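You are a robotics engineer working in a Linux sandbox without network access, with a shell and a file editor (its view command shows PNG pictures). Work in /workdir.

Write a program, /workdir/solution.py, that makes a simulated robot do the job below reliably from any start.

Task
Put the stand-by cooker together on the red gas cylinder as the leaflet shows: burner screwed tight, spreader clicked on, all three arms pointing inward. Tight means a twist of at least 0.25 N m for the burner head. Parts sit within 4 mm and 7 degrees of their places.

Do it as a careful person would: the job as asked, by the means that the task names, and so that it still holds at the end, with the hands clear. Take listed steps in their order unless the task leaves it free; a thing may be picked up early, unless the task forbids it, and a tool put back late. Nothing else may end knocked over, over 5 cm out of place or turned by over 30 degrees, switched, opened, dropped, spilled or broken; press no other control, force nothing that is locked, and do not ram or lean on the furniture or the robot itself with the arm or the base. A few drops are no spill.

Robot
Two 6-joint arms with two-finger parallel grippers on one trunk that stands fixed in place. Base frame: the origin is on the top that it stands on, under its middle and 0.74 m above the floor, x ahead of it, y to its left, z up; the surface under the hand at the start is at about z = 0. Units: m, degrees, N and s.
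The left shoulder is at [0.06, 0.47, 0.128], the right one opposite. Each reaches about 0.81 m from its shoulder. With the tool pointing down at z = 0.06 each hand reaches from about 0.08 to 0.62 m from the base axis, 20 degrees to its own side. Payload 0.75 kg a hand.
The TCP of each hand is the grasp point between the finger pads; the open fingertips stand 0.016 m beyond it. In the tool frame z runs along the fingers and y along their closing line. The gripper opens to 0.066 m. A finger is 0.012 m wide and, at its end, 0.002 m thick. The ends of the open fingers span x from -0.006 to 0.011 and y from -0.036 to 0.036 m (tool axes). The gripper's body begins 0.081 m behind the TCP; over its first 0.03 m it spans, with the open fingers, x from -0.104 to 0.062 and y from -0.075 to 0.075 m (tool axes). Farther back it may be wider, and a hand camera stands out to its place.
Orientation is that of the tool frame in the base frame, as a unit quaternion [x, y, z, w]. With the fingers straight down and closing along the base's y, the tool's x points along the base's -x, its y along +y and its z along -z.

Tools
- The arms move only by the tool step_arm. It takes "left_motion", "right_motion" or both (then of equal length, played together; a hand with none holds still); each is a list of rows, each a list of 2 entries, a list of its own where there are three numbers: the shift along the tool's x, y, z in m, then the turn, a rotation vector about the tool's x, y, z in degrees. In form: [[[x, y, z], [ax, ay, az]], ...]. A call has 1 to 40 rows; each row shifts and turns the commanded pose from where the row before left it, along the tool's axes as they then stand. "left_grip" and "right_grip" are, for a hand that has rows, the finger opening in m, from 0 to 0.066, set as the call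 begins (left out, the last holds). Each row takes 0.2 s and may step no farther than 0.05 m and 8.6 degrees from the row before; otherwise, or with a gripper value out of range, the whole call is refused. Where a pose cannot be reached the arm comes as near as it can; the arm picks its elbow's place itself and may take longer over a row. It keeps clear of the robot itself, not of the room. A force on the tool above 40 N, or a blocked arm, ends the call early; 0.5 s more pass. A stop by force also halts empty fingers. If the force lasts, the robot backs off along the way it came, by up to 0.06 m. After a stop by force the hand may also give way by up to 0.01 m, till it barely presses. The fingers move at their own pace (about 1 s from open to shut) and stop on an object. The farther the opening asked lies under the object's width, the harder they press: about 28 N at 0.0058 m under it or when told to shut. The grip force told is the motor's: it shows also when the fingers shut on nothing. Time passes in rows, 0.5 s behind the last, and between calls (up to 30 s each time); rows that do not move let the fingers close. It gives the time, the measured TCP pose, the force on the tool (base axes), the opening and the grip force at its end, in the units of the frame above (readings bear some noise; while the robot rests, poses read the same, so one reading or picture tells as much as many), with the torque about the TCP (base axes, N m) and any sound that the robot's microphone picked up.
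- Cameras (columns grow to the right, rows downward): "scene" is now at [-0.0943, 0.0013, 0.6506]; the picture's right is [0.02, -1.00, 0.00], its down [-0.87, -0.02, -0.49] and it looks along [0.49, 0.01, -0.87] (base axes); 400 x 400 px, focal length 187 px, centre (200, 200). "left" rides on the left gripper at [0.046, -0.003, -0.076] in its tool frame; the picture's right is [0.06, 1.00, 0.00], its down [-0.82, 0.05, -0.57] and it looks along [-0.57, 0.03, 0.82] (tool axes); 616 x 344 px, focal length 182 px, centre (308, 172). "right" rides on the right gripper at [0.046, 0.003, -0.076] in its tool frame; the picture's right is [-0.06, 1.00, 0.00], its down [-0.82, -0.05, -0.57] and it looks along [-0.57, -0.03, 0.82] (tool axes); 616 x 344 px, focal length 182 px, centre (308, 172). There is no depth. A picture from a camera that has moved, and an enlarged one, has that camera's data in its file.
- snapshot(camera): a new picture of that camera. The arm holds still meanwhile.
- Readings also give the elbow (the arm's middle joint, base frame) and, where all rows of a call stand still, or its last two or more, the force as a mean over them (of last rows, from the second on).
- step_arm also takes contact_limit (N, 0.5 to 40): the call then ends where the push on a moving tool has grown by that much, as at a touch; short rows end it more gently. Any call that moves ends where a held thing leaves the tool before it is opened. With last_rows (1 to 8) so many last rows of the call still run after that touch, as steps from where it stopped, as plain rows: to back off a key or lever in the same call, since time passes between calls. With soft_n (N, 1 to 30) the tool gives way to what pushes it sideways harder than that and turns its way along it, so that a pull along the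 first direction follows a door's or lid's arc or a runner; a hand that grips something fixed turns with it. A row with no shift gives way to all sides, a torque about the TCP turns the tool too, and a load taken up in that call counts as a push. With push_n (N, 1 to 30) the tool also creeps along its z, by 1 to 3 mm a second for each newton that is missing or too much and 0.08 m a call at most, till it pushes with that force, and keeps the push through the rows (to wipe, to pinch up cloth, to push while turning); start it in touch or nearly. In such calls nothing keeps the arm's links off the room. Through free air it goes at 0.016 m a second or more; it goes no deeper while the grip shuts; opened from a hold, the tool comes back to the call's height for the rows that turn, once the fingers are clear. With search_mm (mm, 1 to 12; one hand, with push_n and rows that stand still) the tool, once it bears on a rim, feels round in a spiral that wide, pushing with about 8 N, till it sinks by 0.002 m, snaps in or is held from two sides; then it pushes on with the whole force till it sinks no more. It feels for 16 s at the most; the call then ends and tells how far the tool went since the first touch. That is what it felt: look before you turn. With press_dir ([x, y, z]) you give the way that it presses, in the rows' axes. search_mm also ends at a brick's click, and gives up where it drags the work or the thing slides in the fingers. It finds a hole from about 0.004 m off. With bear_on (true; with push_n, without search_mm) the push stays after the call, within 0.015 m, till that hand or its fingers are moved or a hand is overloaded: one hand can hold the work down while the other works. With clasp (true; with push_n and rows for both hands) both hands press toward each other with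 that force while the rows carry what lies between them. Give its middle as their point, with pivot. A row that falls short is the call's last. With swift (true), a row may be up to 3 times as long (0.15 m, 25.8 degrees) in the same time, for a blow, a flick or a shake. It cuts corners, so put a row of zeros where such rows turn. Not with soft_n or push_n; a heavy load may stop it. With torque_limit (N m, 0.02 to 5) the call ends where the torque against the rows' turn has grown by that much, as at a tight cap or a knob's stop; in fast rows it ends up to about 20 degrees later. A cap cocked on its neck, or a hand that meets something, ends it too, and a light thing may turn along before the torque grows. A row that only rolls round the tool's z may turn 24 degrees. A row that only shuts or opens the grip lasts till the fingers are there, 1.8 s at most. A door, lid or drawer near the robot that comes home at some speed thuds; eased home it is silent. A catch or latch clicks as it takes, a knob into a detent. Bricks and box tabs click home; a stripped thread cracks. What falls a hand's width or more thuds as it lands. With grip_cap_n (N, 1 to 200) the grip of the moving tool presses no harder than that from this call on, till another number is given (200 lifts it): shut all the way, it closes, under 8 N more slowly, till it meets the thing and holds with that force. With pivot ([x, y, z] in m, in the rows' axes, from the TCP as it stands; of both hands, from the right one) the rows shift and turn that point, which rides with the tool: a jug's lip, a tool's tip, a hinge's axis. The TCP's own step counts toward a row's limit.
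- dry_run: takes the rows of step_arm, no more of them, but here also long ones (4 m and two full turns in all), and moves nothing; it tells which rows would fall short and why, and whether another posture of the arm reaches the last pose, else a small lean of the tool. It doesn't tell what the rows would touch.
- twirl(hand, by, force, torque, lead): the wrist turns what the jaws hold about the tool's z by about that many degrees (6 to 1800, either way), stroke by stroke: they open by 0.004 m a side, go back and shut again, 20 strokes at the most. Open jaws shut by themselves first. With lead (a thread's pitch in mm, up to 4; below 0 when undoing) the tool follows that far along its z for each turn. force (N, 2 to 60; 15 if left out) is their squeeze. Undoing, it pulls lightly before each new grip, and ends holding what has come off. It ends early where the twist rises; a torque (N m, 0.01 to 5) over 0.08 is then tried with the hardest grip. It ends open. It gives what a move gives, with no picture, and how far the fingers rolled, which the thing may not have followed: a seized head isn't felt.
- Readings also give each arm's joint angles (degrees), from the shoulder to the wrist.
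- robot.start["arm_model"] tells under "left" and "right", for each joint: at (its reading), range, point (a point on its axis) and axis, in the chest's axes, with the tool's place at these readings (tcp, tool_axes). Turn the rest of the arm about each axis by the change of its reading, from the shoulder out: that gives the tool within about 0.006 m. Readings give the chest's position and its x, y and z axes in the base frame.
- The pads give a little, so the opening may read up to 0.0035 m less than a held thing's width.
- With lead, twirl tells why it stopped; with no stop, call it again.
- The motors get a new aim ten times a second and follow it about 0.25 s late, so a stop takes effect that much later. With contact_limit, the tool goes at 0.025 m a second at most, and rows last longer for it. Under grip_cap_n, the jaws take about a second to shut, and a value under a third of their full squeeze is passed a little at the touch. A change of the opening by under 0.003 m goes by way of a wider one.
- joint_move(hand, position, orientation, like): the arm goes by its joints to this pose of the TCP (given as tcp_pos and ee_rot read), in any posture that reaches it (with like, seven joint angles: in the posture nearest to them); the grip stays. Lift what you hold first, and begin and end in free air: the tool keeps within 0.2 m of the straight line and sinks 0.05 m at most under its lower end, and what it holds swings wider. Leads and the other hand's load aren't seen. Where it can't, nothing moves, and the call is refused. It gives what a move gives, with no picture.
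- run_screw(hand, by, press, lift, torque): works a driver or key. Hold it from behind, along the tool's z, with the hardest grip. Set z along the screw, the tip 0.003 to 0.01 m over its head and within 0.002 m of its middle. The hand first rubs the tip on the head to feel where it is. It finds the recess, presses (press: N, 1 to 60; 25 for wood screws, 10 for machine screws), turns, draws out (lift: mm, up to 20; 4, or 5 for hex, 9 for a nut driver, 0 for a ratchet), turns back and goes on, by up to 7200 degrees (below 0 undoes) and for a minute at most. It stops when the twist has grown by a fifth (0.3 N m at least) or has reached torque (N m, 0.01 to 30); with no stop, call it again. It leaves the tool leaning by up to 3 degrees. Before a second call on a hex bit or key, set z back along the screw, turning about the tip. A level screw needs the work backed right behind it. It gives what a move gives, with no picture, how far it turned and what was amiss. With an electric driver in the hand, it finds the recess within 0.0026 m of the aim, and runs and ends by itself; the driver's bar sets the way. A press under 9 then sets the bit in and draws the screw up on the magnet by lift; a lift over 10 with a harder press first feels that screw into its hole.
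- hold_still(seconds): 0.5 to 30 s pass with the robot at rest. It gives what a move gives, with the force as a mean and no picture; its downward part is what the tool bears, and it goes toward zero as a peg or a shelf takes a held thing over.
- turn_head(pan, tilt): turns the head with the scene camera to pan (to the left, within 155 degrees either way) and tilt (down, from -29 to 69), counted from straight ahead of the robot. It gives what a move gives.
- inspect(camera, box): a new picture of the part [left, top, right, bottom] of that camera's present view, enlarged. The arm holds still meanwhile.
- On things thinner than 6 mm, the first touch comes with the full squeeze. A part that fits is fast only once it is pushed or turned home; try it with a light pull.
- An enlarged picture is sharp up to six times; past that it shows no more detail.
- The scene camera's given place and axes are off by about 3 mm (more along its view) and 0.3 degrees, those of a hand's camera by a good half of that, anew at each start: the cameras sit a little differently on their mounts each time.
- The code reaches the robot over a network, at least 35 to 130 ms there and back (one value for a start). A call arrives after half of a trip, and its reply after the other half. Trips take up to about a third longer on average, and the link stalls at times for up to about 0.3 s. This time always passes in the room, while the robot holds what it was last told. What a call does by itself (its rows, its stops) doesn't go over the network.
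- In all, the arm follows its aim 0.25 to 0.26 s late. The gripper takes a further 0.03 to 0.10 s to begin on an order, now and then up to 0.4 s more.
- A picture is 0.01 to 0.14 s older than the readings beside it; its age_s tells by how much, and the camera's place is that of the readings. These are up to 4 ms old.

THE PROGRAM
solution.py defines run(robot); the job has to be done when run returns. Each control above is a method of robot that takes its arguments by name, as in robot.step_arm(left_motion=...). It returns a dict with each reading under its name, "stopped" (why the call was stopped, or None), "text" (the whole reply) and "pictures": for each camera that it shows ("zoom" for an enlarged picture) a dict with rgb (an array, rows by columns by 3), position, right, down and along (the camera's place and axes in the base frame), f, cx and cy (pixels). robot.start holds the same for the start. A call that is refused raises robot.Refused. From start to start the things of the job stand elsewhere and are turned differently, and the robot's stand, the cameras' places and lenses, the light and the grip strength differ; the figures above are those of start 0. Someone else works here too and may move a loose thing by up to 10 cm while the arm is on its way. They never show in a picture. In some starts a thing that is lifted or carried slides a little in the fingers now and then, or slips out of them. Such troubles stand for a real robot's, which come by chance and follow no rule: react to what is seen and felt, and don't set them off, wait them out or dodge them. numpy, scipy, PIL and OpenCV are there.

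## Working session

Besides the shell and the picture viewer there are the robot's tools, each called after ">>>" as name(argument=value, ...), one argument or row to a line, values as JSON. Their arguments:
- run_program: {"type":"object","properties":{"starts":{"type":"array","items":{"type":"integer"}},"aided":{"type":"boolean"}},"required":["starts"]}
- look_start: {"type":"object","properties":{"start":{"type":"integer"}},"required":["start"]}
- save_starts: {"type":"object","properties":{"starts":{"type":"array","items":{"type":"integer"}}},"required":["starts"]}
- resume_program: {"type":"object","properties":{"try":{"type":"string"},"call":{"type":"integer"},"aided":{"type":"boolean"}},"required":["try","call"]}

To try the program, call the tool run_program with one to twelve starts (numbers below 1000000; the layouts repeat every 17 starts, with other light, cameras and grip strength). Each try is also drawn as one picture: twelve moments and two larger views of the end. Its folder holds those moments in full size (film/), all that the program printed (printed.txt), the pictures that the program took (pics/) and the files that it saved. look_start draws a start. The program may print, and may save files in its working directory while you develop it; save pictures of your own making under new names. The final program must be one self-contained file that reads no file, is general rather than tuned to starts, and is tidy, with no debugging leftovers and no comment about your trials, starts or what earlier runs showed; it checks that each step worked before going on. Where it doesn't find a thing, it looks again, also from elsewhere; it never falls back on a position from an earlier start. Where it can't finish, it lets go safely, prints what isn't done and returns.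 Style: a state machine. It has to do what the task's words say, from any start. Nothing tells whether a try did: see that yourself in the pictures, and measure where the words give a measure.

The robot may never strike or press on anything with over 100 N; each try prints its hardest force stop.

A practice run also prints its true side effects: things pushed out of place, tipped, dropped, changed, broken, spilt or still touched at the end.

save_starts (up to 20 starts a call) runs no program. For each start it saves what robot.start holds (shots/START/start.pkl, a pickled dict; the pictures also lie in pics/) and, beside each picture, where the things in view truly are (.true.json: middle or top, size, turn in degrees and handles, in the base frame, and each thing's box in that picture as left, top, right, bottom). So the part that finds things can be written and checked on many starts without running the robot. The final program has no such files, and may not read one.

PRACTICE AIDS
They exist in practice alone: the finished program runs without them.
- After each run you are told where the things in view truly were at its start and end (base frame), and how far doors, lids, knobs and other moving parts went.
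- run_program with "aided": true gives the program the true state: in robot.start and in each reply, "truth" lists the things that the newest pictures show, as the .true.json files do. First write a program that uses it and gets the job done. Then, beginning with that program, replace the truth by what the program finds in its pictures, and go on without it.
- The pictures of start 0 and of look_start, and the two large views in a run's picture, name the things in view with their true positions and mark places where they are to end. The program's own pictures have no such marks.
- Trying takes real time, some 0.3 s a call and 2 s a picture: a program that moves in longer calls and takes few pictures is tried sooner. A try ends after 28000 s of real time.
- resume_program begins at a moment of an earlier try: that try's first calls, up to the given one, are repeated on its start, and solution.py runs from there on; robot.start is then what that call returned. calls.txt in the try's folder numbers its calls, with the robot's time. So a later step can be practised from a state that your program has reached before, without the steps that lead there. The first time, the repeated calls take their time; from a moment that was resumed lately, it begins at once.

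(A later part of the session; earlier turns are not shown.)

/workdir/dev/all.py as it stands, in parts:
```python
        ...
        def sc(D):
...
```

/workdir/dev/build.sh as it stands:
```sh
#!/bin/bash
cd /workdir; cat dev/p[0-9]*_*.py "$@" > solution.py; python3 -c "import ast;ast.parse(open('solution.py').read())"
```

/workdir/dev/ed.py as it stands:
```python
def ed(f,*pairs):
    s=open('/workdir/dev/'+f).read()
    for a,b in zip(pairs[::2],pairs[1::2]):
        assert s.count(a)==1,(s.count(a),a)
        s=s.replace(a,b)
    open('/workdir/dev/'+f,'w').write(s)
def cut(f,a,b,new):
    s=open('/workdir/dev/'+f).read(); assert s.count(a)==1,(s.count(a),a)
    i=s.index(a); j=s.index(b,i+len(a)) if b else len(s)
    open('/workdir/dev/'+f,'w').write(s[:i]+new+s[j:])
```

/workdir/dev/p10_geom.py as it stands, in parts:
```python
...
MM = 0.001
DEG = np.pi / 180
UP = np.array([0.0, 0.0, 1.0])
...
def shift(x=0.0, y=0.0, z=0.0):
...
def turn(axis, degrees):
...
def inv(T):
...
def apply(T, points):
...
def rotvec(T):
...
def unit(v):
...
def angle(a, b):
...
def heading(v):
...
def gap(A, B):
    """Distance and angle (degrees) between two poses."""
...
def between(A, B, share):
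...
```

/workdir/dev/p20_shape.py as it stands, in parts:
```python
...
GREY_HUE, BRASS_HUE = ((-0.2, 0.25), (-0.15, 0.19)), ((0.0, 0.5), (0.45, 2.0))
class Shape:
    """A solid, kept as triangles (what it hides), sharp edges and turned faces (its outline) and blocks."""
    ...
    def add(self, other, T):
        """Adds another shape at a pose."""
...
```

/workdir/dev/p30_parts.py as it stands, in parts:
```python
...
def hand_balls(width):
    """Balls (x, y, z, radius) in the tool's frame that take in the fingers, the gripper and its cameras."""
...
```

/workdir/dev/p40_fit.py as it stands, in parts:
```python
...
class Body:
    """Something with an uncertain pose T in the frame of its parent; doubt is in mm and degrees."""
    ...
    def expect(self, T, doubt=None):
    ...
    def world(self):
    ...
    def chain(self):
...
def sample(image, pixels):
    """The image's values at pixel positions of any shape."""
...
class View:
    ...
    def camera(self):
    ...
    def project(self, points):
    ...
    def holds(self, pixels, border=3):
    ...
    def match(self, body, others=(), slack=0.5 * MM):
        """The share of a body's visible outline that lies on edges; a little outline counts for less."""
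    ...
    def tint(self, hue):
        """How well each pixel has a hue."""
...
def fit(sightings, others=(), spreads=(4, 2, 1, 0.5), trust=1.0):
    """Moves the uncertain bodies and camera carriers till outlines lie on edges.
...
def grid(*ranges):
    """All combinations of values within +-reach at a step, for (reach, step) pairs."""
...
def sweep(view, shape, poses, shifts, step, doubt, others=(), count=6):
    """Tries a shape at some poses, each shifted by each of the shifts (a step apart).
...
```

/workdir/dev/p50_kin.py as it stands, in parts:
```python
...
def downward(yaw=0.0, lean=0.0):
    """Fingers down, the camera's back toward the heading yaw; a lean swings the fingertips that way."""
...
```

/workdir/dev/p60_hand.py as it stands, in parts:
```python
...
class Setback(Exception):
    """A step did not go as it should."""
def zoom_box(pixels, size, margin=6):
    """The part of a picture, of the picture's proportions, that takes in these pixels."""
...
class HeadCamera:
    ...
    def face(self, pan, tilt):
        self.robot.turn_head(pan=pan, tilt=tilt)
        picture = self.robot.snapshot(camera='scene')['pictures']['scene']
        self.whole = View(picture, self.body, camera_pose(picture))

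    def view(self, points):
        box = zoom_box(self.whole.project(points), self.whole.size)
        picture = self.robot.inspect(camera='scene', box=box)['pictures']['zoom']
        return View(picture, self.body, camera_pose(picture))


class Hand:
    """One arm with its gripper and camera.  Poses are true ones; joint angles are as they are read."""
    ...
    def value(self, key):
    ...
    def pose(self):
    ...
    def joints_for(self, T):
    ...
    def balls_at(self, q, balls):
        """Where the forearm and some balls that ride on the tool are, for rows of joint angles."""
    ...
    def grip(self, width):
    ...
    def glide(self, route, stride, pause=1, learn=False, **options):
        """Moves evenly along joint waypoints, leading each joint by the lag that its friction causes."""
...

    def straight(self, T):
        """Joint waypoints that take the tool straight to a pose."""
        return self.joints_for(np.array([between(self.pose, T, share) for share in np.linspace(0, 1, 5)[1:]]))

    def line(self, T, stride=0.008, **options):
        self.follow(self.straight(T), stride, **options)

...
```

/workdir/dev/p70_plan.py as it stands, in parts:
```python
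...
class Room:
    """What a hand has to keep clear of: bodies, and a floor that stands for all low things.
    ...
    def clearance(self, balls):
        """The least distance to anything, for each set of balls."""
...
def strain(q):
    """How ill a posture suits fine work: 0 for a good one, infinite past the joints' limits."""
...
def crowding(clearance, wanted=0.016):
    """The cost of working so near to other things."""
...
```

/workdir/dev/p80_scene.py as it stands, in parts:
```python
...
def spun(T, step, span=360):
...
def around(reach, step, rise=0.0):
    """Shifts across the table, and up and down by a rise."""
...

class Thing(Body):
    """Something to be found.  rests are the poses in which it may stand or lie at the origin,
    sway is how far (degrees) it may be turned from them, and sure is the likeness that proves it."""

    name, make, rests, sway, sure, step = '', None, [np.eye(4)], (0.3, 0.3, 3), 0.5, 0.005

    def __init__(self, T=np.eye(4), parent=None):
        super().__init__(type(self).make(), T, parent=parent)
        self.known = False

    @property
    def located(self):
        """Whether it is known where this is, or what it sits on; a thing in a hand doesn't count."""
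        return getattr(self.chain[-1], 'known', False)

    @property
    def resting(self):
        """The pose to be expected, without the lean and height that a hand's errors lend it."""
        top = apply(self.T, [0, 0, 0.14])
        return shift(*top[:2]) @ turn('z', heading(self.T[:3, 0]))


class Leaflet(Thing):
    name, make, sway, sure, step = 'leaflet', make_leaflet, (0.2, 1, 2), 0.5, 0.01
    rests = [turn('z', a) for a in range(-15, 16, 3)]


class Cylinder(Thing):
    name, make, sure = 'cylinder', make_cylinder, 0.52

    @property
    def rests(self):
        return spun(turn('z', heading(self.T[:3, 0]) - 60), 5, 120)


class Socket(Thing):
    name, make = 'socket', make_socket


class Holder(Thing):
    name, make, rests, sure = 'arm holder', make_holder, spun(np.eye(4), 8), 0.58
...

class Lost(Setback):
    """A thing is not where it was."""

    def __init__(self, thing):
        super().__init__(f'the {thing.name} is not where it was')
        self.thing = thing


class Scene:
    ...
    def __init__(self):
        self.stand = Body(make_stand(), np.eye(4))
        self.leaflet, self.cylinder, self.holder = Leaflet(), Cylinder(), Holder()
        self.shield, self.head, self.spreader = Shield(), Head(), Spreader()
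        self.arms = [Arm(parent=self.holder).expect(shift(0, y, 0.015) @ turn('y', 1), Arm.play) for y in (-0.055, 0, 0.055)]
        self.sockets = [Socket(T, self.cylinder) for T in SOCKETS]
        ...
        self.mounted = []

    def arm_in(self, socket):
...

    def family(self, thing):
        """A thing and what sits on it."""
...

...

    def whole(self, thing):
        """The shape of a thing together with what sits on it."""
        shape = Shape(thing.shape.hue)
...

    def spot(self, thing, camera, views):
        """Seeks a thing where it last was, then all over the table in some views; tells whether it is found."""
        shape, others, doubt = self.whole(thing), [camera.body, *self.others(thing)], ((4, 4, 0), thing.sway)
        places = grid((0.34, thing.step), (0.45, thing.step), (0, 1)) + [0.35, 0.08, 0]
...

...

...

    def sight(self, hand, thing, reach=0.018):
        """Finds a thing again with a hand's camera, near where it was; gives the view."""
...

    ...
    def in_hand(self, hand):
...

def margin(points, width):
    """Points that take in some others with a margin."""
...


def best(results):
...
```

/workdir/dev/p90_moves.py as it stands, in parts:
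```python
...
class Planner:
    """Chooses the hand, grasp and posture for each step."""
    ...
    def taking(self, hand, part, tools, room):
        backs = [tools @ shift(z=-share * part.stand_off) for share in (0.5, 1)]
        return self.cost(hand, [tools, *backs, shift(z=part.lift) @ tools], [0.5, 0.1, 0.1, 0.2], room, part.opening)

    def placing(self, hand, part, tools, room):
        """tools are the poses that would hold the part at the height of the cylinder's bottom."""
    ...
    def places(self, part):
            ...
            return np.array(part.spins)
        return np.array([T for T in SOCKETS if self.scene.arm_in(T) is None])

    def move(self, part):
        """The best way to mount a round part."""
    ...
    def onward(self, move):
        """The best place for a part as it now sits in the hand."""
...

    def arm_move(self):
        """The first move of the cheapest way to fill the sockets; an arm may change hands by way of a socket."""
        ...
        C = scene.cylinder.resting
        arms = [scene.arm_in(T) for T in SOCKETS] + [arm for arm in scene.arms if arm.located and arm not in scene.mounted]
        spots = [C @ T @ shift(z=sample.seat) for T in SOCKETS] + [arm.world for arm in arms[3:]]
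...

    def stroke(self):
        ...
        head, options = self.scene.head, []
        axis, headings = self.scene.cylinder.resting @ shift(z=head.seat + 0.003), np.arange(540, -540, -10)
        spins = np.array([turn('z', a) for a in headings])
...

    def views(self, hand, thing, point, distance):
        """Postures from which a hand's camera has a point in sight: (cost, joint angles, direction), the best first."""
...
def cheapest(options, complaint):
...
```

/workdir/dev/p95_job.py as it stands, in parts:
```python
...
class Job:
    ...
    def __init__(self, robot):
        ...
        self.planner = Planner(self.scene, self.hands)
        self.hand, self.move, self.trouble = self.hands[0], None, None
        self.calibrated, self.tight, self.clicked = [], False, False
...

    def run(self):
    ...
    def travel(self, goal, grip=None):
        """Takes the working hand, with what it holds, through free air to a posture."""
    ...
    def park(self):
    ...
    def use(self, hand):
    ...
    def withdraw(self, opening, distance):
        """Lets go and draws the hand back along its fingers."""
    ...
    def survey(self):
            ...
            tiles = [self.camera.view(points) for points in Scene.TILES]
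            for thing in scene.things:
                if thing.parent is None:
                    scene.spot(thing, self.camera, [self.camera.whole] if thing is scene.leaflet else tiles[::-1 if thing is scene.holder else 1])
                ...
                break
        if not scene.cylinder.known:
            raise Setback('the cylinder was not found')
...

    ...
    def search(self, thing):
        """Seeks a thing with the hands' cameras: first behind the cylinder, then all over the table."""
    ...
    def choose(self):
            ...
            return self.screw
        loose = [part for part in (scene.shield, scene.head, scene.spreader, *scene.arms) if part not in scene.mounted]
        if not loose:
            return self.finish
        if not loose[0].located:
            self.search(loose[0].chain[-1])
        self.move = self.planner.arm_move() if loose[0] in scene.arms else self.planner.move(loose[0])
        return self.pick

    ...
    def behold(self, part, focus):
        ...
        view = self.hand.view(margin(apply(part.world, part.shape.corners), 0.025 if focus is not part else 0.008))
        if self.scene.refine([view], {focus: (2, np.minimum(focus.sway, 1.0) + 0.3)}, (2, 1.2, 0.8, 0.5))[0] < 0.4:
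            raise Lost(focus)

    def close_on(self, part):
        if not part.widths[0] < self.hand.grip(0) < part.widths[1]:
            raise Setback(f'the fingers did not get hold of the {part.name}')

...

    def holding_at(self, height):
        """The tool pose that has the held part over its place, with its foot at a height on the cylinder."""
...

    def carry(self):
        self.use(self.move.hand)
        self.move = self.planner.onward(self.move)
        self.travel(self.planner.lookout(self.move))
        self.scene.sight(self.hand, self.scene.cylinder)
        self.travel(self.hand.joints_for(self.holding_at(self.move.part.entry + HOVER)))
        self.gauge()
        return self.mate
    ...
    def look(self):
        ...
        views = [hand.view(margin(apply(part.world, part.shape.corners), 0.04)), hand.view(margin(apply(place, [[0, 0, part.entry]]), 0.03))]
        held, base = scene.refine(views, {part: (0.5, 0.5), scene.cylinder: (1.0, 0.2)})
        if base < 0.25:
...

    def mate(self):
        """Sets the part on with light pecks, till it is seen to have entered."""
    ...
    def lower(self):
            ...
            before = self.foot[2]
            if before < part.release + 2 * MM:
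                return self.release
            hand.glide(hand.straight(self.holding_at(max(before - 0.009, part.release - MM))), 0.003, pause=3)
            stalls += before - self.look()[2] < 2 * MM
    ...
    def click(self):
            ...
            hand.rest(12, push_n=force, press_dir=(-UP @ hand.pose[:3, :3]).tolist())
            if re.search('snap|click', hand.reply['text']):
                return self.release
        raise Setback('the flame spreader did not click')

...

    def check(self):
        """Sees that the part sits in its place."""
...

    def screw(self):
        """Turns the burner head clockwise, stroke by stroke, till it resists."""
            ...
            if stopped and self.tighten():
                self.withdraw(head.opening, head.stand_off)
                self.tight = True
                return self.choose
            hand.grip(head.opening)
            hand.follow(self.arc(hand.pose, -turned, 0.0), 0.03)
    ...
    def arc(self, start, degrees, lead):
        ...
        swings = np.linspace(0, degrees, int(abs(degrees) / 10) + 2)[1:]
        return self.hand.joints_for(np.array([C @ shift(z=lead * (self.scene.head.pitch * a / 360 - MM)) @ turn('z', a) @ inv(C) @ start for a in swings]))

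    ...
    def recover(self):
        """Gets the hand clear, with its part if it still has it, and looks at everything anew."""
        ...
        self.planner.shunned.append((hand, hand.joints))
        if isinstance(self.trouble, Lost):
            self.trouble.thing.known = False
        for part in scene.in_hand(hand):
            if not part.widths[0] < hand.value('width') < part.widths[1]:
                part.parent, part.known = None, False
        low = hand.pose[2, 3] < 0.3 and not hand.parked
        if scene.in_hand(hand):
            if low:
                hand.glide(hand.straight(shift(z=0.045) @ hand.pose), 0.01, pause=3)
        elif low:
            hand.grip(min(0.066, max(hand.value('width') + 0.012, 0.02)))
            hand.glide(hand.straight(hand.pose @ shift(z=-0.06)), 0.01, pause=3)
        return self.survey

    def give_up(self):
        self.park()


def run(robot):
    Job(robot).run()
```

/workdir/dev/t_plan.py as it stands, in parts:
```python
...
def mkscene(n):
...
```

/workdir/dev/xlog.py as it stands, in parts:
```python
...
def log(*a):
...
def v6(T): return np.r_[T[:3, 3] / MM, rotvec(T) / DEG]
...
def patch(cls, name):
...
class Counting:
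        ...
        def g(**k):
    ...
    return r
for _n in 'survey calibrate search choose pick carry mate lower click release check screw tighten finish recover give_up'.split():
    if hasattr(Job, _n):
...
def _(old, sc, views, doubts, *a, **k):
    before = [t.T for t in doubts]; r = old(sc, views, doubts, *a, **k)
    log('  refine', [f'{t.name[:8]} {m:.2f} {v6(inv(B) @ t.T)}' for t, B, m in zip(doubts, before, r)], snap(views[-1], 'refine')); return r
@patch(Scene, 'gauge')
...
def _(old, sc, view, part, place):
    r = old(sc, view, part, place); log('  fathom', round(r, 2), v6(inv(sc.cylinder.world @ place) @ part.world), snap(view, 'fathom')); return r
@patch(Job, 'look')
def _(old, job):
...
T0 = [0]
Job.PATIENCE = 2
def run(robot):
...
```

```bash
cd /workdir/dev; python3 - <<'E'
from ed import *
cut('p60_hand.py',"    def straight(self, T):","    def line(",'''    def trace(self, poses):
        """Joint waypoints through some poses, as far as the joints' limits allow."""
        q = np.unwrap(np.vstack([self.joints, self.joints_for(np.array(poses))]), period=360, axis=0)[1:]
        return np.clip(q, *(self.linkage.limits + [3, -3]).T)

    def straight(self, T):
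        return self.trace([between(self.pose, T, share) for share in (0.25, 0.5, 0.75, 1)])

''')
ed('p60_hand.py','''    def view(self, points):
        box = zoom_box(self.whole.project(points), self.whole.size)''','''    def correct(self, thing):
        """Shifts the camera along its view, with a thing that it has found, till that stands on the table."""
        along = self.whole.camera[:3, 2]
        change = pose(-along * thing.T[2, 3] / along[2])
        self.body.place(change @ self.body.T)
        thing.place(change @ thing.T)

    def view(self, points):
        box = zoom_box(self.whole.project(points), self.whole.size)''',
"        self.robot.turn_head(pan=pan, tilt=tilt)\n","        self.robot.turn_head(pan=pan, tilt=tilt)\n        self.body.place(np.eye(4))\n")
cut('p80_scene.py',"class Thing(Body):","class Lost(",'''class Thing(Body):
    """Something to be found.

    rests are the poses in which it may stand or lie at the origin; sway (degrees) and heave (mm) tell how
    far it may seem to be off them.  It is sought in steps of step, and the likeness sure proves it."""

    name, make, rests, sway, heave, sure, step = '', None, [np.eye(4)], (0.3, 0.3, 3), 0, 0.5, 0.005

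    def __init__(self, T=np.eye(4), parent=None):
        super().__init__(type(self).make(), T, parent=parent)
        self.known = False

    @property
    def located(self):
        """Whether it is known where this is, or what it sits on; a thing in a hand doesn't count."""
        return getattr(self.chain[-1], 'known', False)

    @property
    def resting(self):
        """The pose to be expected, without the lean and height that a hand's errors lend it."""
        top = apply(self.T, [0, 0, 0.14])
        return shift(*top[:2]) @ turn('z', heading(self.T[:3, 0]))


class Leaflet(Thing):
    name, make, sway, sure, step = 'leaflet', make_leaflet, (0.2, 1, 2), 0.5, 0.01
    rests = [turn('z', a) for a in range(-15, 16, 3)]


class Cylinder(Thing):
    name, make, heave, sure = 'cylinder', make_cylinder, 4, 0.54

    @property
    def rests(self):
        return spun(turn('z', heading(self.T[:3, 0]) - 60), 5, 120)


class Socket(Thing):
    name, make, sure = 'socket', make_socket, 0.56


class Holder(Thing):
    name, make, rests, sure = 'arm holder', make_holder, spun(np.eye(4), 8), 0.58


class Part(Thing):
    """Something to be mounted.

    grasps are (cost, tool pose) pairs, which may be turned by any of spins; the fingers come from stand_off
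    away, opened to opening, read within widths when they hold, and let go by opening to parting.
    entry, release and seat are the heights of its foot over the cylinder's bottom where it meets what
    takes it, where it is let go and where it ends; play (mm, degrees) is how loosely it sits there."""

    spins, stand_off, lifts, step = spun(np.eye(4), 10), 0.05, (0.06,), 0.004
    grasps, opening, widths, parting = [], 0.066, (0, 0), 0.066
    entry, release, seat, play = 0, 0, 0, (0.3, 0.5)
    slide = 0.012  # how far it can slide in the fingers
    aside = 0.0  # how far it has to be held aside for the cylinder to be seen
    strayed = False  # whether it has been lost from a hand or from its place

    @property
    def resting(self):
        return self.world


class Shield(Part):
    name, make, sway, sure = 'wind shield', make_shield, (1, 1, 0), 0.48
    grasps = [((lean / 20) ** 2, shift(-0.055, 0, 0.028) @ downward(90, lean) @ shift(z=-0.008)) for lean in range(-30, 31, 10)]
    opening, widths, parting, aside = 0.026, (0.0008, 0.006), 0.018, 0.09
    entry, release, seat, play = 0.178, 0.160, 0.158, ((1, 1, 0.3), 0.5)


class Head(Part):
    name, make, sway, sure = 'burner head', make_head, (5, 5, 0), 0.47
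    rests = [shift(z=0.002)] + spun(shift(z=0.026) @ turn('y', 73) @ shift(z=-0.039), 12)
    widths, pitch = (0.046, 0.054), 0.0015
    entry, release, seat, play = 0.178, 0.167, 0.160, ((0.3, 0.3, 1.5), 0.5)

    @staticmethod
    def grasp(lean):
        return shift(z=0.047) @ downward(0, lean) @ shift(z=-0.005)

    @property
    def grasps(self):
        return [(((lean - 15) / 25) ** 2, self.grasp(lean)) for lean in range(-60, 61, 10)]


class Spreader(Part):
    name, make, rests, sway, sure, step = 'flame spreader', make_spreader, [shift(z=0.004)], (8, 8, 0), 0.55, 0.003
    grasps = [((lean / 20) ** 2, shift(z=0.009) @ downward(0, lean) @ shift(-0.002, 0, -0.01 - abs(lean) * 0.08 * MM))
              for lean in range(-30, 31, 10)]
    opening, widths, parting = 0.062, (0.037, 0.046), 0.056
    entry, release, seat = 0.2235, 0.2165, 0.2165


class Arm(Part):
    name, make, sway, sure = 'pot support arm', make_arm, (1.5, 1.5, 3), 0.55
    rests = [T for side in (-90, 90) for T in spun(shift(z=0.004) @ turn('x', side) @ shift(z=-0.07), 8)]
    spins, stand_off, lifts, slide = [np.eye(4)], 0.078, (0.012, 0.03, 0.06), 0.045
    # By its flat sides or by its edges, so that the camera keeps its foot in sight; by the fingertips if it lies.
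    grasps = [((height - 0.06) / 0.012 + cost + (lean / 45) ** 2, shift(z=height) @ downward(yaw, lean))
              for cost, yaw, leans in ((0, 0, (0, 10, 20, 30, 40)), (1, -90, (35, 42, 50, 57)), (1, 90, (35, 42, 50, 57)))
              for height in (0.06, 0.066, 0.072) for lean in leans if height * np.sin(lean * DEG) < 0.051]
    grasps += [(4, shift(z=0.054) @ downward(yaw, lean) @ shift(z=-0.013)) for yaw in (-90, 90) for lean in (58, 64, 70)]
    opening, widths, parting = 0.028, (0.005, 0.0115), 0.018
    entry, release, seat, play = 0.158, 0.135, 0.128, (0.4, 1)


SOCKETS = [turn('z', 120 * k) @ shift(0.075) @ turn('z', 180) for k in range(3)]
SLOTS = [shift(0, y, 0.015) @ turn('y', 1) for y in (-0.055, 0, 0.055)]


''')
cut('p80_scene.py',"        self.arms = [Arm(parent","    def family(",'''        self.arms = [Arm(parent=self.holder).expect(T, Arm.play) for T in SLOTS]
        self.sockets = [Socket(T, self.cylinder) for T in SOCKETS]
        self.parts = [self.shield, self.head, self.spreader, *self.arms]
        self.things = [self.leaflet, self.cylinder, self.holder, *self.parts, *self.sockets]
        self.mounted = []

    def arm_at(self, base, T):
        return next((arm for arm in self.arms if arm.parent is base and np.linalg.norm((arm.T - T)[:2, 3]) < 0.02), None)

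    def socket_at(self, place):
        return min(self.sockets, key=lambda socket: gap(socket.T, place))

    def lose(self, thing):
        """Notes that it is no longer known where a thing is."""
        thing.place(thing.world, None)
        thing.known, thing.strayed = False, True
        self.mounted = [part for part in self.mounted if part is not thing]

''')
cut('p80_scene.py',"    def whole(self, thing):","    def spot(",'''    def cast(self, view, without=()):
        """The bodies that may hide something in a view."""
        return [view.carrier, *(thing for thing in self.others() + self.held if thing not in without)]

    def whole(self, thing, members=None):
        """The shape of a thing together with what sits on it, or of some of these, in the thing's frame."""
        shape = Shape(thing.shape.hue)
        for member in members or self.family(thing):
            shape.add(member.shape, inv(thing.world) @ member.world)
        return shape

''')
ed('p80_scene.py',"((4, 4, 0), thing.sway)","((4, 4, thing.heave), thing.sway)")
cut('p80_scene.py',"    def sight(self","def margin(",'''    def recall(self, part, camera):
        """Seeks a strayed part in the holder and on the cylinder; tells whether it is found."""
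        berths = [(self.cylinder, np.eye(4))]
        if part in self.arms:
            berths = [(self.holder, T @ shift(z=-part.seat)) for T in SLOTS] + [(self.cylinder, T) for T in SOCKETS]
        for base, place in berths:
            if base.known and not self.arm_at(base, place):
                part.place(base.world @ place @ shift(z=part.seat), base)
                view = camera.view(margin(apply(part.world, part.shape.corners), 0.02))
                if self.fathom(view, part, place) > part.sure:
                    return True
        self.lose(part)
        return False

    def sight(self, hand, thing, reach=0.018):
        """Finds a thing again with a hand's camera, near where it was."""
        view = hand.view(margin(apply(thing.world, thing.shape.corners), reach))
        likeness, guess = best(sweep(view, self.whole(thing), [thing.resting], around(reach, 0.002, 0.004), 0.002,
                                     (3, thing.sway), self.cast(view, self.family(thing)), 3))
        if likeness < 0.75 * thing.sure:
            raise Lost(thing)
        thing.place(guess.T)
        if thing is self.cylinder:
            self.swivel(view)

    def swivel(self, view):
        """Finds out from its sockets whether the cylinder has been turned."""
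        cylinder, riders = self.cylinder, self.sockets + [arm for arm in self.arms if arm.parent is self.cylinder]
        shape, others = self.whole(cylinder, riders), self.cast(view, riders)
        poses = [cylinder.T @ turn('z', a) for a in range(-24, 25)]
        likeness, guess = best(sweep(view, shape, poses, around(MM, MM), 1.5 * MM, (0.7, (0.1, 0.1, 1)), others, 3))
        if likeness > max(Socket.sure, view.match(Body(shape, cylinder.T), others) + 0.15):
            cylinder.place(guess.T)

    @property
    def held(self):
        return [thing for thing in self.things if thing.parent not in (None, *self.things)]

    def refine(self, views, doubts, spreads=(1.2, 0.8, 0.5, 0.3)):
        """Fits things, with what sits on them, to views from one place; gives each one's best match."""
        members = [member for thing in doubts for member in self.family(thing)]
        others = self.cast(views[0])
        for thing, doubt in doubts.items():
            thing.expect(thing.T, doubt)
        fit([(view, member) for view in views for member in members], others, spreads, trust=0.15)
        for thing in doubts:
            thing.expect(thing.T)
        return {member: max(view.match(member, others) for view in views) for member in members}

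    def seek(self, view, thing, frame, poses, shifts, doubt):
        """Finds a thing that may have shifted; a frame on it is tried at some poses and shifts.  Gives its likeness."""
        shape, others = Shape(thing.shape.hue).add(thing.shape, inv(frame)), self.cast(view, self.family(thing))
        stayed = Body(shape, thing.world @ frame, doubt)
        fit([(view, stayed)], others, (1, 0.7, 0.5, 0.3), trust=0.15)
        stay = view.likeness(stayed, others)
        likeness, found = best(sweep(view, shape, poses, shifts, MM, doubt, others, 4))
        if likeness < stay + 0.08:
            likeness, found = stay, stayed
        thing.place(found.T @ inv(frame))
        return likeness

    def gauge(self, view, part, grasp):
        """Finds how a part sits in the fingers, where it may have slid or swung."""
        tool = part.world @ grasp
        across = unit(np.cross(tool[:3, 1], UP))
        down = np.cross(tool[:3, 1], across)
        shifts = (grid((0.008, MM), (part.slide / 2 + 0.004, MM)) + [0, part.slide / 2 - 0.004]) @ [across, down]
        poses = [tool @ turn('y', a) for a in range(-24, 25, 2)]
        return self.seek(view, part, grasp, poses, shifts, ((1.5, 0.4, 1.5), (0.7, 2, 0.7)))

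    def fathom(self, view, part, place):
        """Finds how deep a part sits in its place."""
        depth = (part.entry - part.seat) / 2
        middle = part.parent.world @ place @ shift(z=part.seat + depth)
        return self.seek(view, part, np.eye(4), [middle], around(0.002, MM)[:, None].repeat(1, 1).reshape(-1, 3)[:0].reshape(0, 3) if False else grid((0.002, MM), (0.002, MM), (depth + 0.002, MM)), (1, 1))

    def hoisted(self, view, height):
        """Whether the holder has come up with an arm that was raised by some height."""
        holder, start = self.holder, self.holder.T
        shifts = grid((0.004, MM), (0.004, MM), (height / 2, MM))
        likeness = self.seek(view, holder, np.eye(4), [shift(z=height / 2) @ start], shifts, (1.5, 1.5))
        rise = holder.T[2, 3] - start[2, 3]
        holder.place(start)
        return likeness > 0.5 and rise > 6 * MM

    def sheathed(self, view, arm):
        """Whether an arm's foot is hidden, as it is inside a socket."""
        eye = apply(inv(arm.world), view.camera[:3, 3])
        pixels = view.project(apply(arm.world, unit(eye * [1, 1, 0]) * 3 * MM + np.outer([2, 3, 4, 5], UP) * MM))
        return not view.holds(pixels).all() or sample(view.tint(GREY_HUE), pixels).mean() < 0.5

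    def seated(self, part, loose):
        """Whether a part on the cylinder sits as it should, or, if it may be loose, as it should when just let go."""
        place = self.socket_at(part.T).T if part in self.arms else np.eye(4)
        off = inv(place) @ part.T
        highest = (part.release if loose and part is self.head else part.seat) + 4.5 * MM
        return np.linalg.norm(off[:2, 3]) < 3 * MM and off[2, 3] < highest and angle(off[:3, 2], UP) < 6

    def mount(self, part):
        place = self.socket_at(part.T).T if part in self.arms else np.eye(4)
        part.expect(place @ shift(z=part.T[2, 3] if part is self.head else part.seat), part.play)
        if part not in self.mounted:
            self.mounted.append(part)


''')
ed('p80_scene.py',"around(0.002, MM)[:, None].repeat(1, 1).reshape(-1, 3)[:0].reshape(0, 3) if False else ","")
s=open('p90_moves.py').read()
s=s.replace("shift(z=part.lift) @ tools","shift(z=part.lifts[-1]) @ tools").replace("self.scene.arm_in(T) is None","not self.scene.arm_at(self.scene.cylinder, T)")
s=s.replace("arms = [scene.arm_in(T) for T in SOCKETS] + [arm for arm in scene.arms if arm.located and arm not in scene.mounted]","arms = [scene.arm_at(scene.cylinder, T) for T in SOCKETS]\n        arms += [arm for arm in scene.arms if arm.located and arm not in arms]")
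open('p90_moves.py','w').write(s)
ed('p90_moves.py',"    def arm_move(self):",'''    def laying(self, hand, part):
        """The tool pose that lays a held part on the free table before the robot, as flat as may be."""
        points = np.vstack([apply(part.T, part.shape.skin), [(0, 0, 0.02)]])
        tools, costs = [], []
        for yaw, lean in itertools.product(range(0, 360, 30), range(-60, 61, 10)):
            R = downward(yaw, lean)
            R[:3, 3] = -apply(R @ part.T, part.shape.middle) * [1, 1, 0] + (2 * MM - apply(R, points)[:, 2].min()) * UP
            for place in grid((0.08, 0.04), (0.2, 0.04), (0, 1)) + [0.2, 0.05, 0]:
                tools.append(pose(place) @ R)
                costs.append(apply(R @ part.T, part.shape.middle)[2] / 0.003)
        tools, room = np.array(tools), self.scene.room(floor=-0.02)
        costs += self.cost(hand, [tools, shift(z=0.06) @ tools], [0.5, 0.1], room, part.opening)
        middles = (tools @ part.T @ np.r_[part.shape.middle, 1]) * [1, 1, 0, 0] + [0, 0, 0.01, 0]
        costs += crowding(self.scene.room(floor=-1).clearance(middles[:, None]) - 0.04, 0.01)
        return cheapest(zip(costs, tools), f'there is no room to lay the {part.name} down')

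    def arm_move(self):''',
"        axis, headings = self.scene.cylinder.resting @ shift(z=head.seat + 0.003), np.arange(540, -540, -10)","        axis, headings = pose(self.scene.cylinder.resting[:3, 3] + head.seat * UP), np.arange(540, -540, -10)")
E
grep -n "in_hand\|arm_in\|rests_at\|\.lift\b" p*.py x*.py t_plan.py | grep -v "^x[0-9]"; cat t_plan.py
```

```text
p95_job.py:44:                          + [np.pad(apply(part.T, part.shape.skin), ((0, 0), (0, 1))) for part in self.scene.in_hand(hand)])
p95_job.py:162:        up = (part.world[:3, 2] if part.parent else UP) * part.lift
p95_job.py:266:        if np.linalg.norm(off[:2, 3]) > 3 * MM or off[2, 3] > max(part.seat, part.rests_at) + 5 * MM or angle(off[:3, 2], UP) > 6:
p95_job.py:325:        for part in scene.in_hand(hand):
p95_job.py:329:        if scene.in_hand(hand):
xlog.py:64:    log(f"        J {h.name[0]} {int(bool(r))} {int(bool(JOB[0].scene.in_hand(h)))} q {f(h.joints)} went {f(route[-1] - last)} lag {f(h.linkage.inverse(h.aim) - h.joints)} err {f(h.joints - route[-1])} mm {(h.pose - h.pose_at(route[-1]))[:3, 3] / MM}")
from all import *
from t_reach import truth
import time, types, glob as _g
def mkscene(n):
    T=truth(n); sc=Scene()
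    c=T['small gas cylinder'][0]; sc.cylinder.expect(shift(*c['centre'][:2])@turn('z',c['yaw']+90))
    ho=T['arm holder'][0]; sc.holder.expect(shift(*ho['centre'][:2])@turn('z',ho['yaw']+180)@shift(-0.014))
    d=pickle.load(open(_g.glob(f'/workdir/runs/*_start{170+n}/data.pkl')[0],'rb')); cam=types.SimpleNamespace(body=Body(None,np.eye(4)))
    cam.whole=View(d['whole'],cam.body,camera_pose(d['whole'])); ok=sc.spot(sc.leaflet,cam,[]); print('  leaflet',ok,sc.leaflet.T[:2,3],heading(sc.leaflet.T[:3,0]).round())
    for name,p in(('wind shield',sc.shield),('burner head',sc.head),('flame spreader',sc.spreader)):
        t=T[name][0]
        p.expect(shift(*t['centre'][:2],t['foot_top_z'][0]))
        if p is sc.head and t['tilt']>40: p.expect(shift(*t['centre'][:2],0.026)@turn('z',90)@turn('y',78)@shift(z=-.039))
    for t in sc.things[:6]: t.known=True
    return sc
def desc(h,T): 
    q=h.joints_for(T); return f"e{q[2]:.0f} r{q[3]:.0f} p{q[4]:.0f}"
if __name__=='__main__':
  for n in map(int,sys.argv[1:]):
    robot=types.SimpleNamespace(start=start(n)); hands=[Hand(robot,h) for h in('left','right')]
    sc=mkscene(n); P=Planner(sc,hands); o=[]; t0=time.time()
    def lean(G): return f"{angle(G[:3,2],-UP)*np.sign(G[2,0]*-1):.0f}"
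    for k in range(9):
        part=[p for p in (sc.shield,sc.head,sc.spreader,*sc.arms) if p not in sc.mounted][:1]
        if not part: break
        part=part[0]
        try: m=P.arm_move() if isinstance(part,Arm) else P.move(part)
        except Setback as e: o.append(str(e)); 
        else:
            part=m.part
            kind='FEW'[int(round(-heading(m.grasp[:3,1])/90+1))%3] if isinstance(part,Arm) else part.name.split()[1][:2]
            src=sc.arms.index(part) if isinstance(part,Arm) else ''
            o.append(f"{m.hand.name[0]}{kind}{src}{'*' if part in sc.mounted else ''}>{round(heading(m.place[:3,3])/120)%3 if isinstance(part,Arm) else ''} L{lean(m.grasp)} [{desc(m.hand,part.world@m.spin@m.grasp)}>{desc(m.hand,sc.cylinder.T@m.place@shift(z=part.entry)@m.grasp)}]")
            part.place(sc.cylinder.T@m.place@shift(z=part.seat),sc.cylinder)
        if part not in sc.mounted: sc.mounted.append(part)
        if part is sc.head:
            h,G,a,b=P.stroke(); o.append(f"TURN {h.name[0]} L{lean(G)} {a-b} {desc(h,sc.cylinder.T@shift(z=.163)@turn('z',a)@G)}")
    print(n,' '.join(o),f'{time.time()-t0:.0f}s',flush=True)
```

```bash
cd /workdir/dev; python3 - <<'E'
from ed import *
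ed('p95_job.py',"self.hand, self.move, self.trouble = self.hands[0], None, None","self.hand, self.move, self.origin, self.trouble = self.hands[0], None, None, None",
"for part in self.scene.in_hand(hand)])","for part in self.scene.held if part.parent is hand.body])")
cut('p95_job.py',"            for thing in scene.things:\n                if thing.parent is None:","        if not scene.cylinder.known:",'''            scene.spot(scene.leaflet, self.camera, [self.camera.whole])
            if scene.spot(scene.cylinder, self.camera, tiles):
                self.camera.correct(scene.cylinder)
            scene.spot(scene.holder, self.camera, tiles[::-1])
            for part in scene.parts:
                if part.parent is None and not (part.strayed and not part.known and scene.recall(part, self.camera)):
                    scene.spot(part, self.camera, tiles)
            if scene.cylinder.known and scene.holder.known and scene.leaflet.known:
                break
        for part in scene.parts:
            if part.parent is scene.cylinder and scene.seated(part, loose=True) and (part is not scene.spreader or self.clicked):
                scene.mount(part)
''')
ed('p95_job.py',"loose = [part for part in (scene.shield, scene.head, scene.spreader, *scene.arms) if part not in scene.mounted]","loose = [part for part in scene.parts if part not in scene.mounted]",
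"        if not loose[0].located:\n            self.search(loose[0].chain[-1])\n","        for part in loose if loose[0] in scene.arms else loose[:1]:\n            if not part.located:\n                self.search(part.chain[-1])\n")
cut('p95_job.py',"        if self.scene.refine([view], {focus","    def close_on",'''        matches = self.scene.refine([view], {focus: (2, np.minimum(focus.sway, 1.0) + 0.3)}, (2, 1.2, 0.8, 0.5))
        if max(matches.values()) < 0.4:
            raise Lost(focus)
        if matches[part] < 0.25:
            raise Lost(part)

''')
cut('p95_job.py',"        up = (part.world[:3, 2] if part.parent else UP)","    def holding_at",'''        self.origin = part.parent, part.world
        off = inv(hand.pose) @ part.world @ spin @ grasp
        part.place(hand.pose @ pose(off[:3, 3] * [1, 0, 1], rotvec(off) * [0, 1, 0]) @ inv(grasp), hand.body)
        if part in self.scene.mounted:
            self.scene.mounted.remove(part)
        return self.lift

    def lift(self):
        """Raises the part in stages; an arm is put back if it slides in the fingers or takes the holder along."""
        (hand, part), (base, origin), start = self.move[:2], self.origin, self.hand.pose
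        up = origin[:3, 2] if base else UP
        for height in part.lifts:
            hand.line(pose(height * up) @ start, 0.008)
            view = self.gauge()
            risen = (part.world - origin)[:3, 3] @ up
            slid = base and risen < min(height - 0.008, 0.04)
            if slid or base is self.scene.holder and self.scene.hoisted(view, height):
                hand.line(pose(-risen * up) @ hand.pose, 0.005)
                part.place(origin, base)
                self.withdraw(part.parting, part.stand_off)
                raise Setback(f'the {part.name} slid in the fingers' if slid else 'the holder came up with the arm')
        return self.carry

    def holds(self, part):
        return part.widths[0] < self.hand.value('width') < part.widths[1]

    def gauge(self):
        """Checks that the part is in the fingers, and how; gives the view."""
        hand, part = self.move[:2]
        if not self.holds(part):
            raise Setback(f'the {part.name} is no longer held')
        view = hand.view(margin(apply(part.world, part.shape.corners), part.slide))
        if self.scene.gauge(view, part, self.move.grasp) < 0.3:
            raise Setback(f'the {part.name} is not seen in the fingers')
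        return view

''')
ed('p95_job.py',"        if not part.widths[0] < self.hand.grip(0) < part.widths[1]:","        self.hand.grip(0)\n        if not self.holds(part):",
"        self.move = self.planner.onward(self.move)\n","        try:\n            self.move = self.planner.onward(self.move)\n        except Setback:\n            return self.lay\n")
cut('p95_job.py',"        held, base = scene.refine(views","    def mate(",'''        matches = scene.refine(views, {part: (0.5, 0.5), scene.cylinder: (1.0, 0.2)})
        if matches.pop(part) < 0.3:
            raise Setback(f'the {part.name} has moved in the fingers')
        if max(matches.values()) < 0.25 or part in scene.arms and matches[scene.socket_at(self.move.place)] < 0.5:
            raise Lost(scene.cylinder)
        self.closeup = views[1]
        return self.foot

''')
ed('p95_job.py',"            if before < part.release + 2 * MM:\n                return self.release\n",
"            if part in self.scene.arms and before < part.entry - 0.014 and not self.scene.sheathed(self.closeup, part):\n                raise Lost(self.scene.cylinder)\n            if before < part.release + 2 * MM:\n                return self.release\n",
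"            if re.search('snap|click', hand.reply['text']):\n","            if re.search('snap|click', hand.reply['text']):\n                self.clicked = True\n",
"self.hands[0], None, None, None","self.hands[0], None, None, None\n        self.closeup = None")
cut('p95_job.py',"    def check(self):","    def screw(",'''    def inspect(self, part, place, loose):
        """Sees that a part sits in its place."""
        hand, scene = self.hand, self.scene
        scene.sight(hand, scene.cylinder)
        if scene.fathom(hand.view(margin(apply(part.world, part.shape.corners), 0.015)), part, place) < 0.35:
            raise Lost(part)
        if not scene.seated(part, loose):
            raise Setback(f'the {part.name} does not sit right')
        scene.mount(part)

    def check(self):
        self.inspect(self.move.part, self.move.place, loose=True)
        return self.choose

    def lay(self):
        """Lays the held part on the table."""
        hand, part = self.move[:2]
        self.use(hand)
        tool = self.planner.laying(hand, part)
        self.travel(hand.joints_for(shift(z=0.06) @ tool))
        hand.glide(hand.straight(tool), 0.006, pause=3, contact_limit=18)
        self.scene.lose(part)
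        hand.grip(part.opening)
        hand.glide(hand.straight(shift(z=0.06) @ hand.pose), 0.01, pause=3)
        return self.survey

''')
ed('p95_job.py',"                self.withdraw(head.opening, head.stand_off)\n                self.tight = True\n","                self.withdraw(head.opening, head.stand_off)\n                self.inspect(head, np.eye(4), loose=False)\n                self.tight = True\n",
"        return self.hand.joints_for(np.array([C @ shift(z=lead * (self.scene.head.pitch * a / 360 - MM)) @ turn('z', a) @ inv(C) @ start for a in swings]))",
"        return self.hand.trace([C @ shift(z=lead * (Head.pitch * a / 360 - MM)) @ turn('z', a) @ inv(C) @ start for a in swings])")
cut('p95_job.py',"        if isinstance(self.trouble, Lost):","def run(robot)",'''        if isinstance(self.trouble, Lost):
            scene.lose(self.trouble.thing)
        carried = [part for part in scene.held if part.parent is hand.body]
        if carried and not self.holds(carried[0]):
            scene.lose(carried.pop())
        if hand.pose[2, 3] < 0.3 and not hand.parked:
            if not carried:
                hand.grip(min(0.066, max(hand.value('width') + 0.012, 0.02)))
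            clear = shift(z=0.045) @ hand.pose if carried else hand.pose @ shift(z=-0.06)
            hand.glide(hand.straight(clear), 0.01, pause=3)
        return self.survey

    def give_up(self):
        self.recover()
        if self.scene.held:
            self.lay()
        self.park()


''')
ed('xlog.py',"JOB[0].scene.in_hand(h)","JOB[0].scene.held","choose pick carry","choose pick lift lay carry",
"[f'{t.name[:8]} {m:.2f} {v6(inv(B) @ t.T)}' for t, B, m in zip(doubts, before, r)]","[f'{t.name[:4]} {v6(inv(B) @ t.T)}' for t, B in zip(doubts, before)], ' '.join(f'{t.name.split()[-1][:2]}{m * 100:.0f}' for t, m in r.items() if m)",
"v6(inv(sc.cylinder.world @ place) @ part.world)","v6(inv(place) @ part.T)",
"@patch(Job, 'look')","""@patch(Scene, 'hoisted')
def _(old, sc, view, height):
    r = old(sc, view, height); log('  hoisted', r); return r
@patch(Scene, 'sheathed')
def _(old, sc, view, arm):
    r = old(sc, view, arm); log('  sheathed', r); return r
@patch(Scene, 'swivel')
def _(old, sc, view):
    T = sc.cylinder.T; old(sc, view); d = v6(inv(T) @ sc.cylinder.T)
    if abs(d[5]) > 0.01: log('  SWIVEL', d)
@patch(Scene, 'recall')
def _(old, sc, part, camera):
    r = old(sc, part, camera); log('  recall', part.name, r); return r
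@patch(Job, 'look')""","Job.PATIENCE = 2","Job.PATIENCE = 3")
E
./build.sh dev/xlog.py; python3 t_plan.py 0 1 2 3 4 5 6 7 8 2>&1 | grep -v leaflet > /tmp/a.txt & python3 t_plan.py 9 10 11 12 13 14 15 16 2>&1 | grep -v leaflet > /tmp/b.txt; wait; cat /tmp/a.txt /tmp/b.txt | sed -E 's/ \[[^]]*\]//g'
```

```text
0 no hand can take the wind shield to its place lhe> L20 TURN l L0 80 e49 r0 p101 lsp> L10 no hand can take an arm to a free socket no hand can take an arm to a free socket no hand can take an arm to a free socket 1s
1 no hand can take the wind shield to its place no hand can take the burner head to its place TURN l L0 320 e73 r-0 p92 lsp> L-10 no hand can take an arm to a free socket no hand can take an arm to a free socket no hand can take an arm to a free socket 1s
Traceback (most recent call last):
  File "/workdir/dev/t_plan.py", line 37, in <module>
    h,G,a,b=P.stroke(); o.append(f"TURN {h.name[0]} L{lean(G)} {a-b} {desc(h,sc.cylinder.T@shift(z=.163)@turn('z',a)@G)}")
            ~~~~~~~~^^
  File "/workdir/dev/p90_moves.py", line 131, in stroke
    return cheapest(options, 'no hand can turn the burner head')
  File "/workdir/dev/p90_moves.py", line 147, in cheapest
    raise Setback(complaint)
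all.Setback: no hand can turn the burner head
Traceback (most recent call last):
  File "/workdir/dev/t_plan.py", line 37, in <module>
    h,G,a,b=P.stroke(); o.append(f"TURN {h.name[0]} L{lean(G)} {a-b} {desc(h,sc.cylinder.T@shift(z=.163)@turn('z',a)@G)}")
            ~~~~~~~~^^
  File "/workdir/dev/p90_moves.py", line 131, in stroke
    return cheapest(options, 'no hand can turn the burner head')
  File "/workdir/dev/p90_moves.py", line 147, in cheapest
    raise Setback(complaint)
all.Setback: no hand can turn the burner head
```

```bash
cd /workdir/dev; python3 - <<'E'
from ed import *
ed('t_plan.py',"cam=types.SimpleNamespace(body=Body(None,np.eye(4)))","cam=types.SimpleNamespace(body=Body(Shape(),np.eye(4)))","ok=sc.spot(sc.leaflet,cam,[])","cam.view=lambda p:cam.whole; ok=sc.spot(sc.leaflet,cam,[cam.whole])")
E
cat > tp.sh <<'E'
python3 t_plan.py 0 1 2 3 4 5 6 7 8 > /tmp/a.txt 2>&1 & python3 t_plan.py 9 10 11 12 13 14 15 16 > /tmp/b.txt 2>&1; wait; cat /tmp/a.txt /tmp/b.txt | grep -v 'leaflet True'
E
bash tp.sh | sed -E 's/ \[[^]]*\]//g'
```

```text
0 lsh> L0 lhe> L20 TURN l L0 320 e49 r-0 p101 lsp> L10 rF0>2 L20 rW1>1 L42 rE2>0 L42 3s
1 lsh> L0 lhe> L10 TURN l L0 320 e73 r-0 p92 lsp> L0 rF1>0 L40 lF2>1 L0 lE0>2 L35 4s
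2 lsh> L0 lhe> L50 TURN l L0 320 e64 r-0 p95 lsp> L10 rF2>2 L20 lF2*>1 L0 rE1>0 L42 rF0>2 L20 5s
3 lsh> L0 lhe> L50 TURN l L16 140 e39 r-16 p100 lsp> L20 rE2>0 L42 rW0>1 L42 rF1>2 L10 3s
4 lsh> L0 rhe> L10 TURN r L0 320 e62 r0 p96 lsp> L20 rE2>0 L35 rW0>1 L35 rF1>2 L0 3s
5 lsh> L0 lhe> L20 TURN l L0 320 e58 r-0 p98 lsp> L10 rE2>0 L42 lE1>1 L58 rF0>2 L10 3s
6 lsh> L10 lhe> L30 TURN r L0 320 e52 r0 p100 lsp> L-30 rF0>2 L10 rE2>0 L35 rW1>1 L35 2s
7 lsh> L0 lhe> L10 TURN l L0 320 e69 r-0 p93 lsp> L10 rF1>2 L20 lF1*>1 L0 rF2>2 L10 lF2*>0 L0 rF0>2 L10 5s
8 lsh> L-10 lhe> L20 TURN r L0 320 e39 r0 p105 lsp> L20 rW0>1 L35 rE2>0 L35 rF1>2 L0 3s
9 lsh> L0 lhe> L20 TURN l L0 320 e43 r-0 p103 lsp> L10 rF1>2 L10 rE0>0 L35 rW2>1 L42 2s
10 lsh> L0 lhe> L10 TURN l L0 320 e85 r-0 p89 lsp> L0 rF1>2 L40 lF2>0 L0 lE0>1 L35 5s
11 lsh> L0 lhe> L30 TURN l L0 320 e73 r-0 p92 lsp> L-10 rF1>2 L20 lF1*>1 L0 rF0>2 L20 lF0*>0 L0 rF2>2 L20 5s
12 lsh> L0 rhe> L20 TURN l L0 320 e59 r-0 p97 lsp> L-10 rF2>2 L10 rE1>0 L35 no hand can take an arm to a free socket 2s
13 lsh> L0 lhe> L10 TURN l L0 320 e65 r-0 p95 lsp> L10 rF1>2 L30 lF1*>1 L0 rF0>2 L30 rE2>0 L58 3s
14 lsh> L0 lhe> L20 TURN l L0 320 e44 r-0 p103 lsp> L10 rW0>1 L35 rE2>0 L42 rF1>2 L10 2s
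15 lsh> L0 lhe> L10 TURN l L0 320 e72 r-0 p92 lsp> L0 rF1>2 L20 lF1*>1 L0 rF2>2 L10 rE0>0 L35 5s
16 lsh> L0 rhe> L20 TURN l L0 320 e48 r-0 p101 lsp> L10 rE2>0 L35 rW0>1 L35 rF1>2 L0 3s
```

```bash
cd /workdir/dev; cat > t2.py <<'E'
from t_plan import *
n=int(sys.argv[1])
robot=types.SimpleNamespace(start=start(n)); hands=[Hand(robot,h) for h in('left','right')]
sc=mkscene(n); P=Planner(sc,hands)
for p in (sc.shield,sc.head,sc.spreader): p.place(sc.cylinder.T@shift(z=p.seat),sc.cylinder)
print('cyl',sc.cylinder.T[:2,3],heading(sc.cylinder.T[:3,0]),'holder',sc.holder.T[:2,3],heading(sc.holder.T[:3,0]))
a=sc.arms[0]; costs,G=(np.array(c) for c in zip(*a.grasps))
names=[ 'FEW'[int(round(-heading(g[:3,1])/90+1))%3]+f"{angle(g[:3,2],-UP):.0f}" for g in G]
fixed=[sc.stand]+[t for t in sc.others() if t not in sc.arms]
def row(c):
    d={}
    for nm,x in zip(names,c): d[nm]=min(d.get(nm,np.inf),x)
    return ' '.join(f'{k}:{x:.0f}' for k,x in d.items() if np.isfinite(x))
for h in hands:
    for lab,room in (('free',Room([],-1)),('room',Room(fixed,-.003))):
        for k,arm in enumerate(sc.arms): print(h.name,lab,'arm',k,row(P.taking(h,a,arm.world@G,room)))
        for k,T in enumerate(SOCKETS): print(h.name,lab,'sock',k,row(P.placing(h,a,sc.cylinder.T@T@G,room)))
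E
python3 t2.py 12
```

```text
  leaflet True [0.492  0.0653] -1.0
cyl [0.248 0.035] -12.999999999999998 holder [ 0.2644 -0.1628] 100.0
left free arm 0 
left free arm 1 
left free arm 2 
left free sock 0 W35:0 W42:0 W50:0 W57:0 W58:0 W64:0 W70:0
left free sock 1 F0:0 F10:0 F20:0 F30:0 F40:0 E35:0 E42:0 E50:0 E57:0 W35:0 W42:0 W50:0 W57:0 E58:0 E64:0 E70:0 W58:0 W64:0 W70:0
left free sock 2 E35:0 E42:0 E50:0 E57:0 E58:0 E64:0 E70:1
left room arm 0 
left room arm 1 
left room arm 2 
left room sock 0 W35:4 W42:4 W58:5 W64:5 W70:5
left room sock 1 F0:0 F10:0 F20:1 F30:1 F40:2 E35:4 E42:4 W35:4 W42:4 E58:5 E64:5 E70:5
left room sock 2 E35:4 E42:4 E58:5 E64:5 E70:6
right free arm 0 F0:0 F10:0 F20:0 F30:0 F40:0 E35:0 E42:0 E50:0 E57:0 W35:0 E58:0 E64:3
right free arm 1 F0:0 F10:0 F20:0 F30:0 F40:0 E35:0 E42:0 E50:0 E57:0 W35:0 W42:0 W50:0 E58:0 E64:2
right free arm 2 F0:0 F10:0 F20:0 F30:0 F40:0 E35:0 E42:0 E50:0 E57:0 W35:0 W42:0 W50:0 W57:0 E58:0 E64:2 W58:0
right free sock 0 E35:0 E42:0 E50:0 E57:1 E58:1 E64:3 E70:5
right free sock 1 W42:3 W50:1 W57:0 W58:0 W64:0 W70:0
right free sock 2 F0:0 F10:0 F20:0 F30:0 F40:0 W35:0 W42:0 W50:0 W57:0 W58:0 W64:0 W70:0
right room arm 0 F0:0 F10:0 F20:0 F30:0 F40:0 E35:0 E42:0 E50:0 E57:2 W35:0 E58:1
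right room arm 1 F0:0 F10:0 F20:0 F30:0 F40:0 E35:0 E42:0 E50:0 E57:1 W35:0 W42:0 W50:2 E58:1 E64:2
right room arm 2 F0:0 F10:0 F20:0 F30:0 F40:0 E35:0 E42:0 E50:0 E57:1 W35:0 W42:0 W50:0 W57:1 E58:1 E64:2 W58:1
right room sock 0 E35:4 E42:4 E58:6 E64:7 E70:9
right room sock 1 
right room sock 2 F0:1 F10:0 F20:1 F30:1 F40:2 W35:4 W42:4 W58:5 W64:5 W70:5
```

```bash
cd /workdir/dev; cat >> t2.py <<'E'
print('----')
room=Room(fixed,-.003)
for h,k,nm in ((hands[0],2,'E35'),(hands[0],2,'E42'),(hands[0],2,'E64'),(hands[1],1,'W42'),(hands[1],1,'W57'),(hands[1],1,'W70')):
    g=G[names.index(nm)]; t=sc.cylinder.T@SOCKETS[k]@shift(z=a.seat)@g
    for lab,T in (('at',t),('back',t@shift(z=-.078)),('up',shift(z=.06)@t)):
        q=h.joints_for(T); B=h.balls_at(q,hand_balls(.028))
        cl=[(round(Room([b],-1).clearance(B)*1000),getattr(b,'name','stand')) for b in fixed]
        b=min(cl); bb=[x for x in fixed if getattr(x,'name','stand')==b[1]]
        per=np.array([Room(bb,-1).clearance(x[None]) for x in B])
        print(h.name,k,nm,lab,q.round(),strain(q).round(1),b,per.argmin(),len(B))
E
python3 t2.py 12 | sed -n '/----/,$p'
```

```text
----
left 2 E35 at [ 83.  12.  89. -27.  54.  51.] 0.0 (-1, 'wind shield') 19 107
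left 2 E35 back [ 87.   4.  87. -26.  64.  50.] 0.0 (34, 'stand') 84 107
left 2 E35 up [ 83.  11.  79. -24.  64.  45.] 0.0 (35, 'flame spreader') 23 107
left 2 E42 at [ 84.  10.  95. -37.  48.  60.] 0.0 (-1, 'wind shield') 19 107
left 2 E42 back [ 90.   1.  95. -35.  58.  59.] 0.0 (23, 'stand') 84 107
left 2 E42 up [ 84.   8.  86. -32.  57.  52.] 0.0 (35, 'flame spreader') 23 107
left 2 E64 at [ 90.   7. 111. -82.  42. 105.] 0.5 (-1, 'wind shield') 31 107
left 2 E64 back [100.  -3. 117. -75.  51. 101.] 0.2 (9, 'stand') 84 107
left 2 E64 up [ 90.   3. 105. -70.  45.  89.] 0.0 (36, 'flame spreader') 23 107
right 1 W42 at [ 86.  40.  46. -40.  79.  72.] 1.1 (-1, 'wind shield') 18 107
right 1 W42 back [ 91.  37.  40. -40.  89.  70.] 1.9 (-14, 'stand') 100 107
right 1 W42 up [ 86.  46.  24. -39.  92.  61.] 5.2 (27, 'stand') 101 107
right 1 W57 at [ 89.  37.  59. -57.  72.  86.] 0.1 (-1, 'wind shield') 46 107
right 1 W57 back [ 96.  33.  59. -57.  80.  86.] 0.1 (-58, 'stand') 100 107
right 1 W57 up [ 89.  37.  48. -55.  78.  76.] 0.9 (3, 'stand') 101 107
right 1 W70 at [ 93.  37.  68. -73.  72. 100.] 0.1 (-27, 'stand') 100 107
right 1 W70 back [101.  33.  70. -72.  80. 100.] 0.1 (-36, 'stand') 100 107
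right 1 W70 up [ 93.  35.  60. -71.  75.  90.] 0.1 (-27, 'stand') 100 107
```

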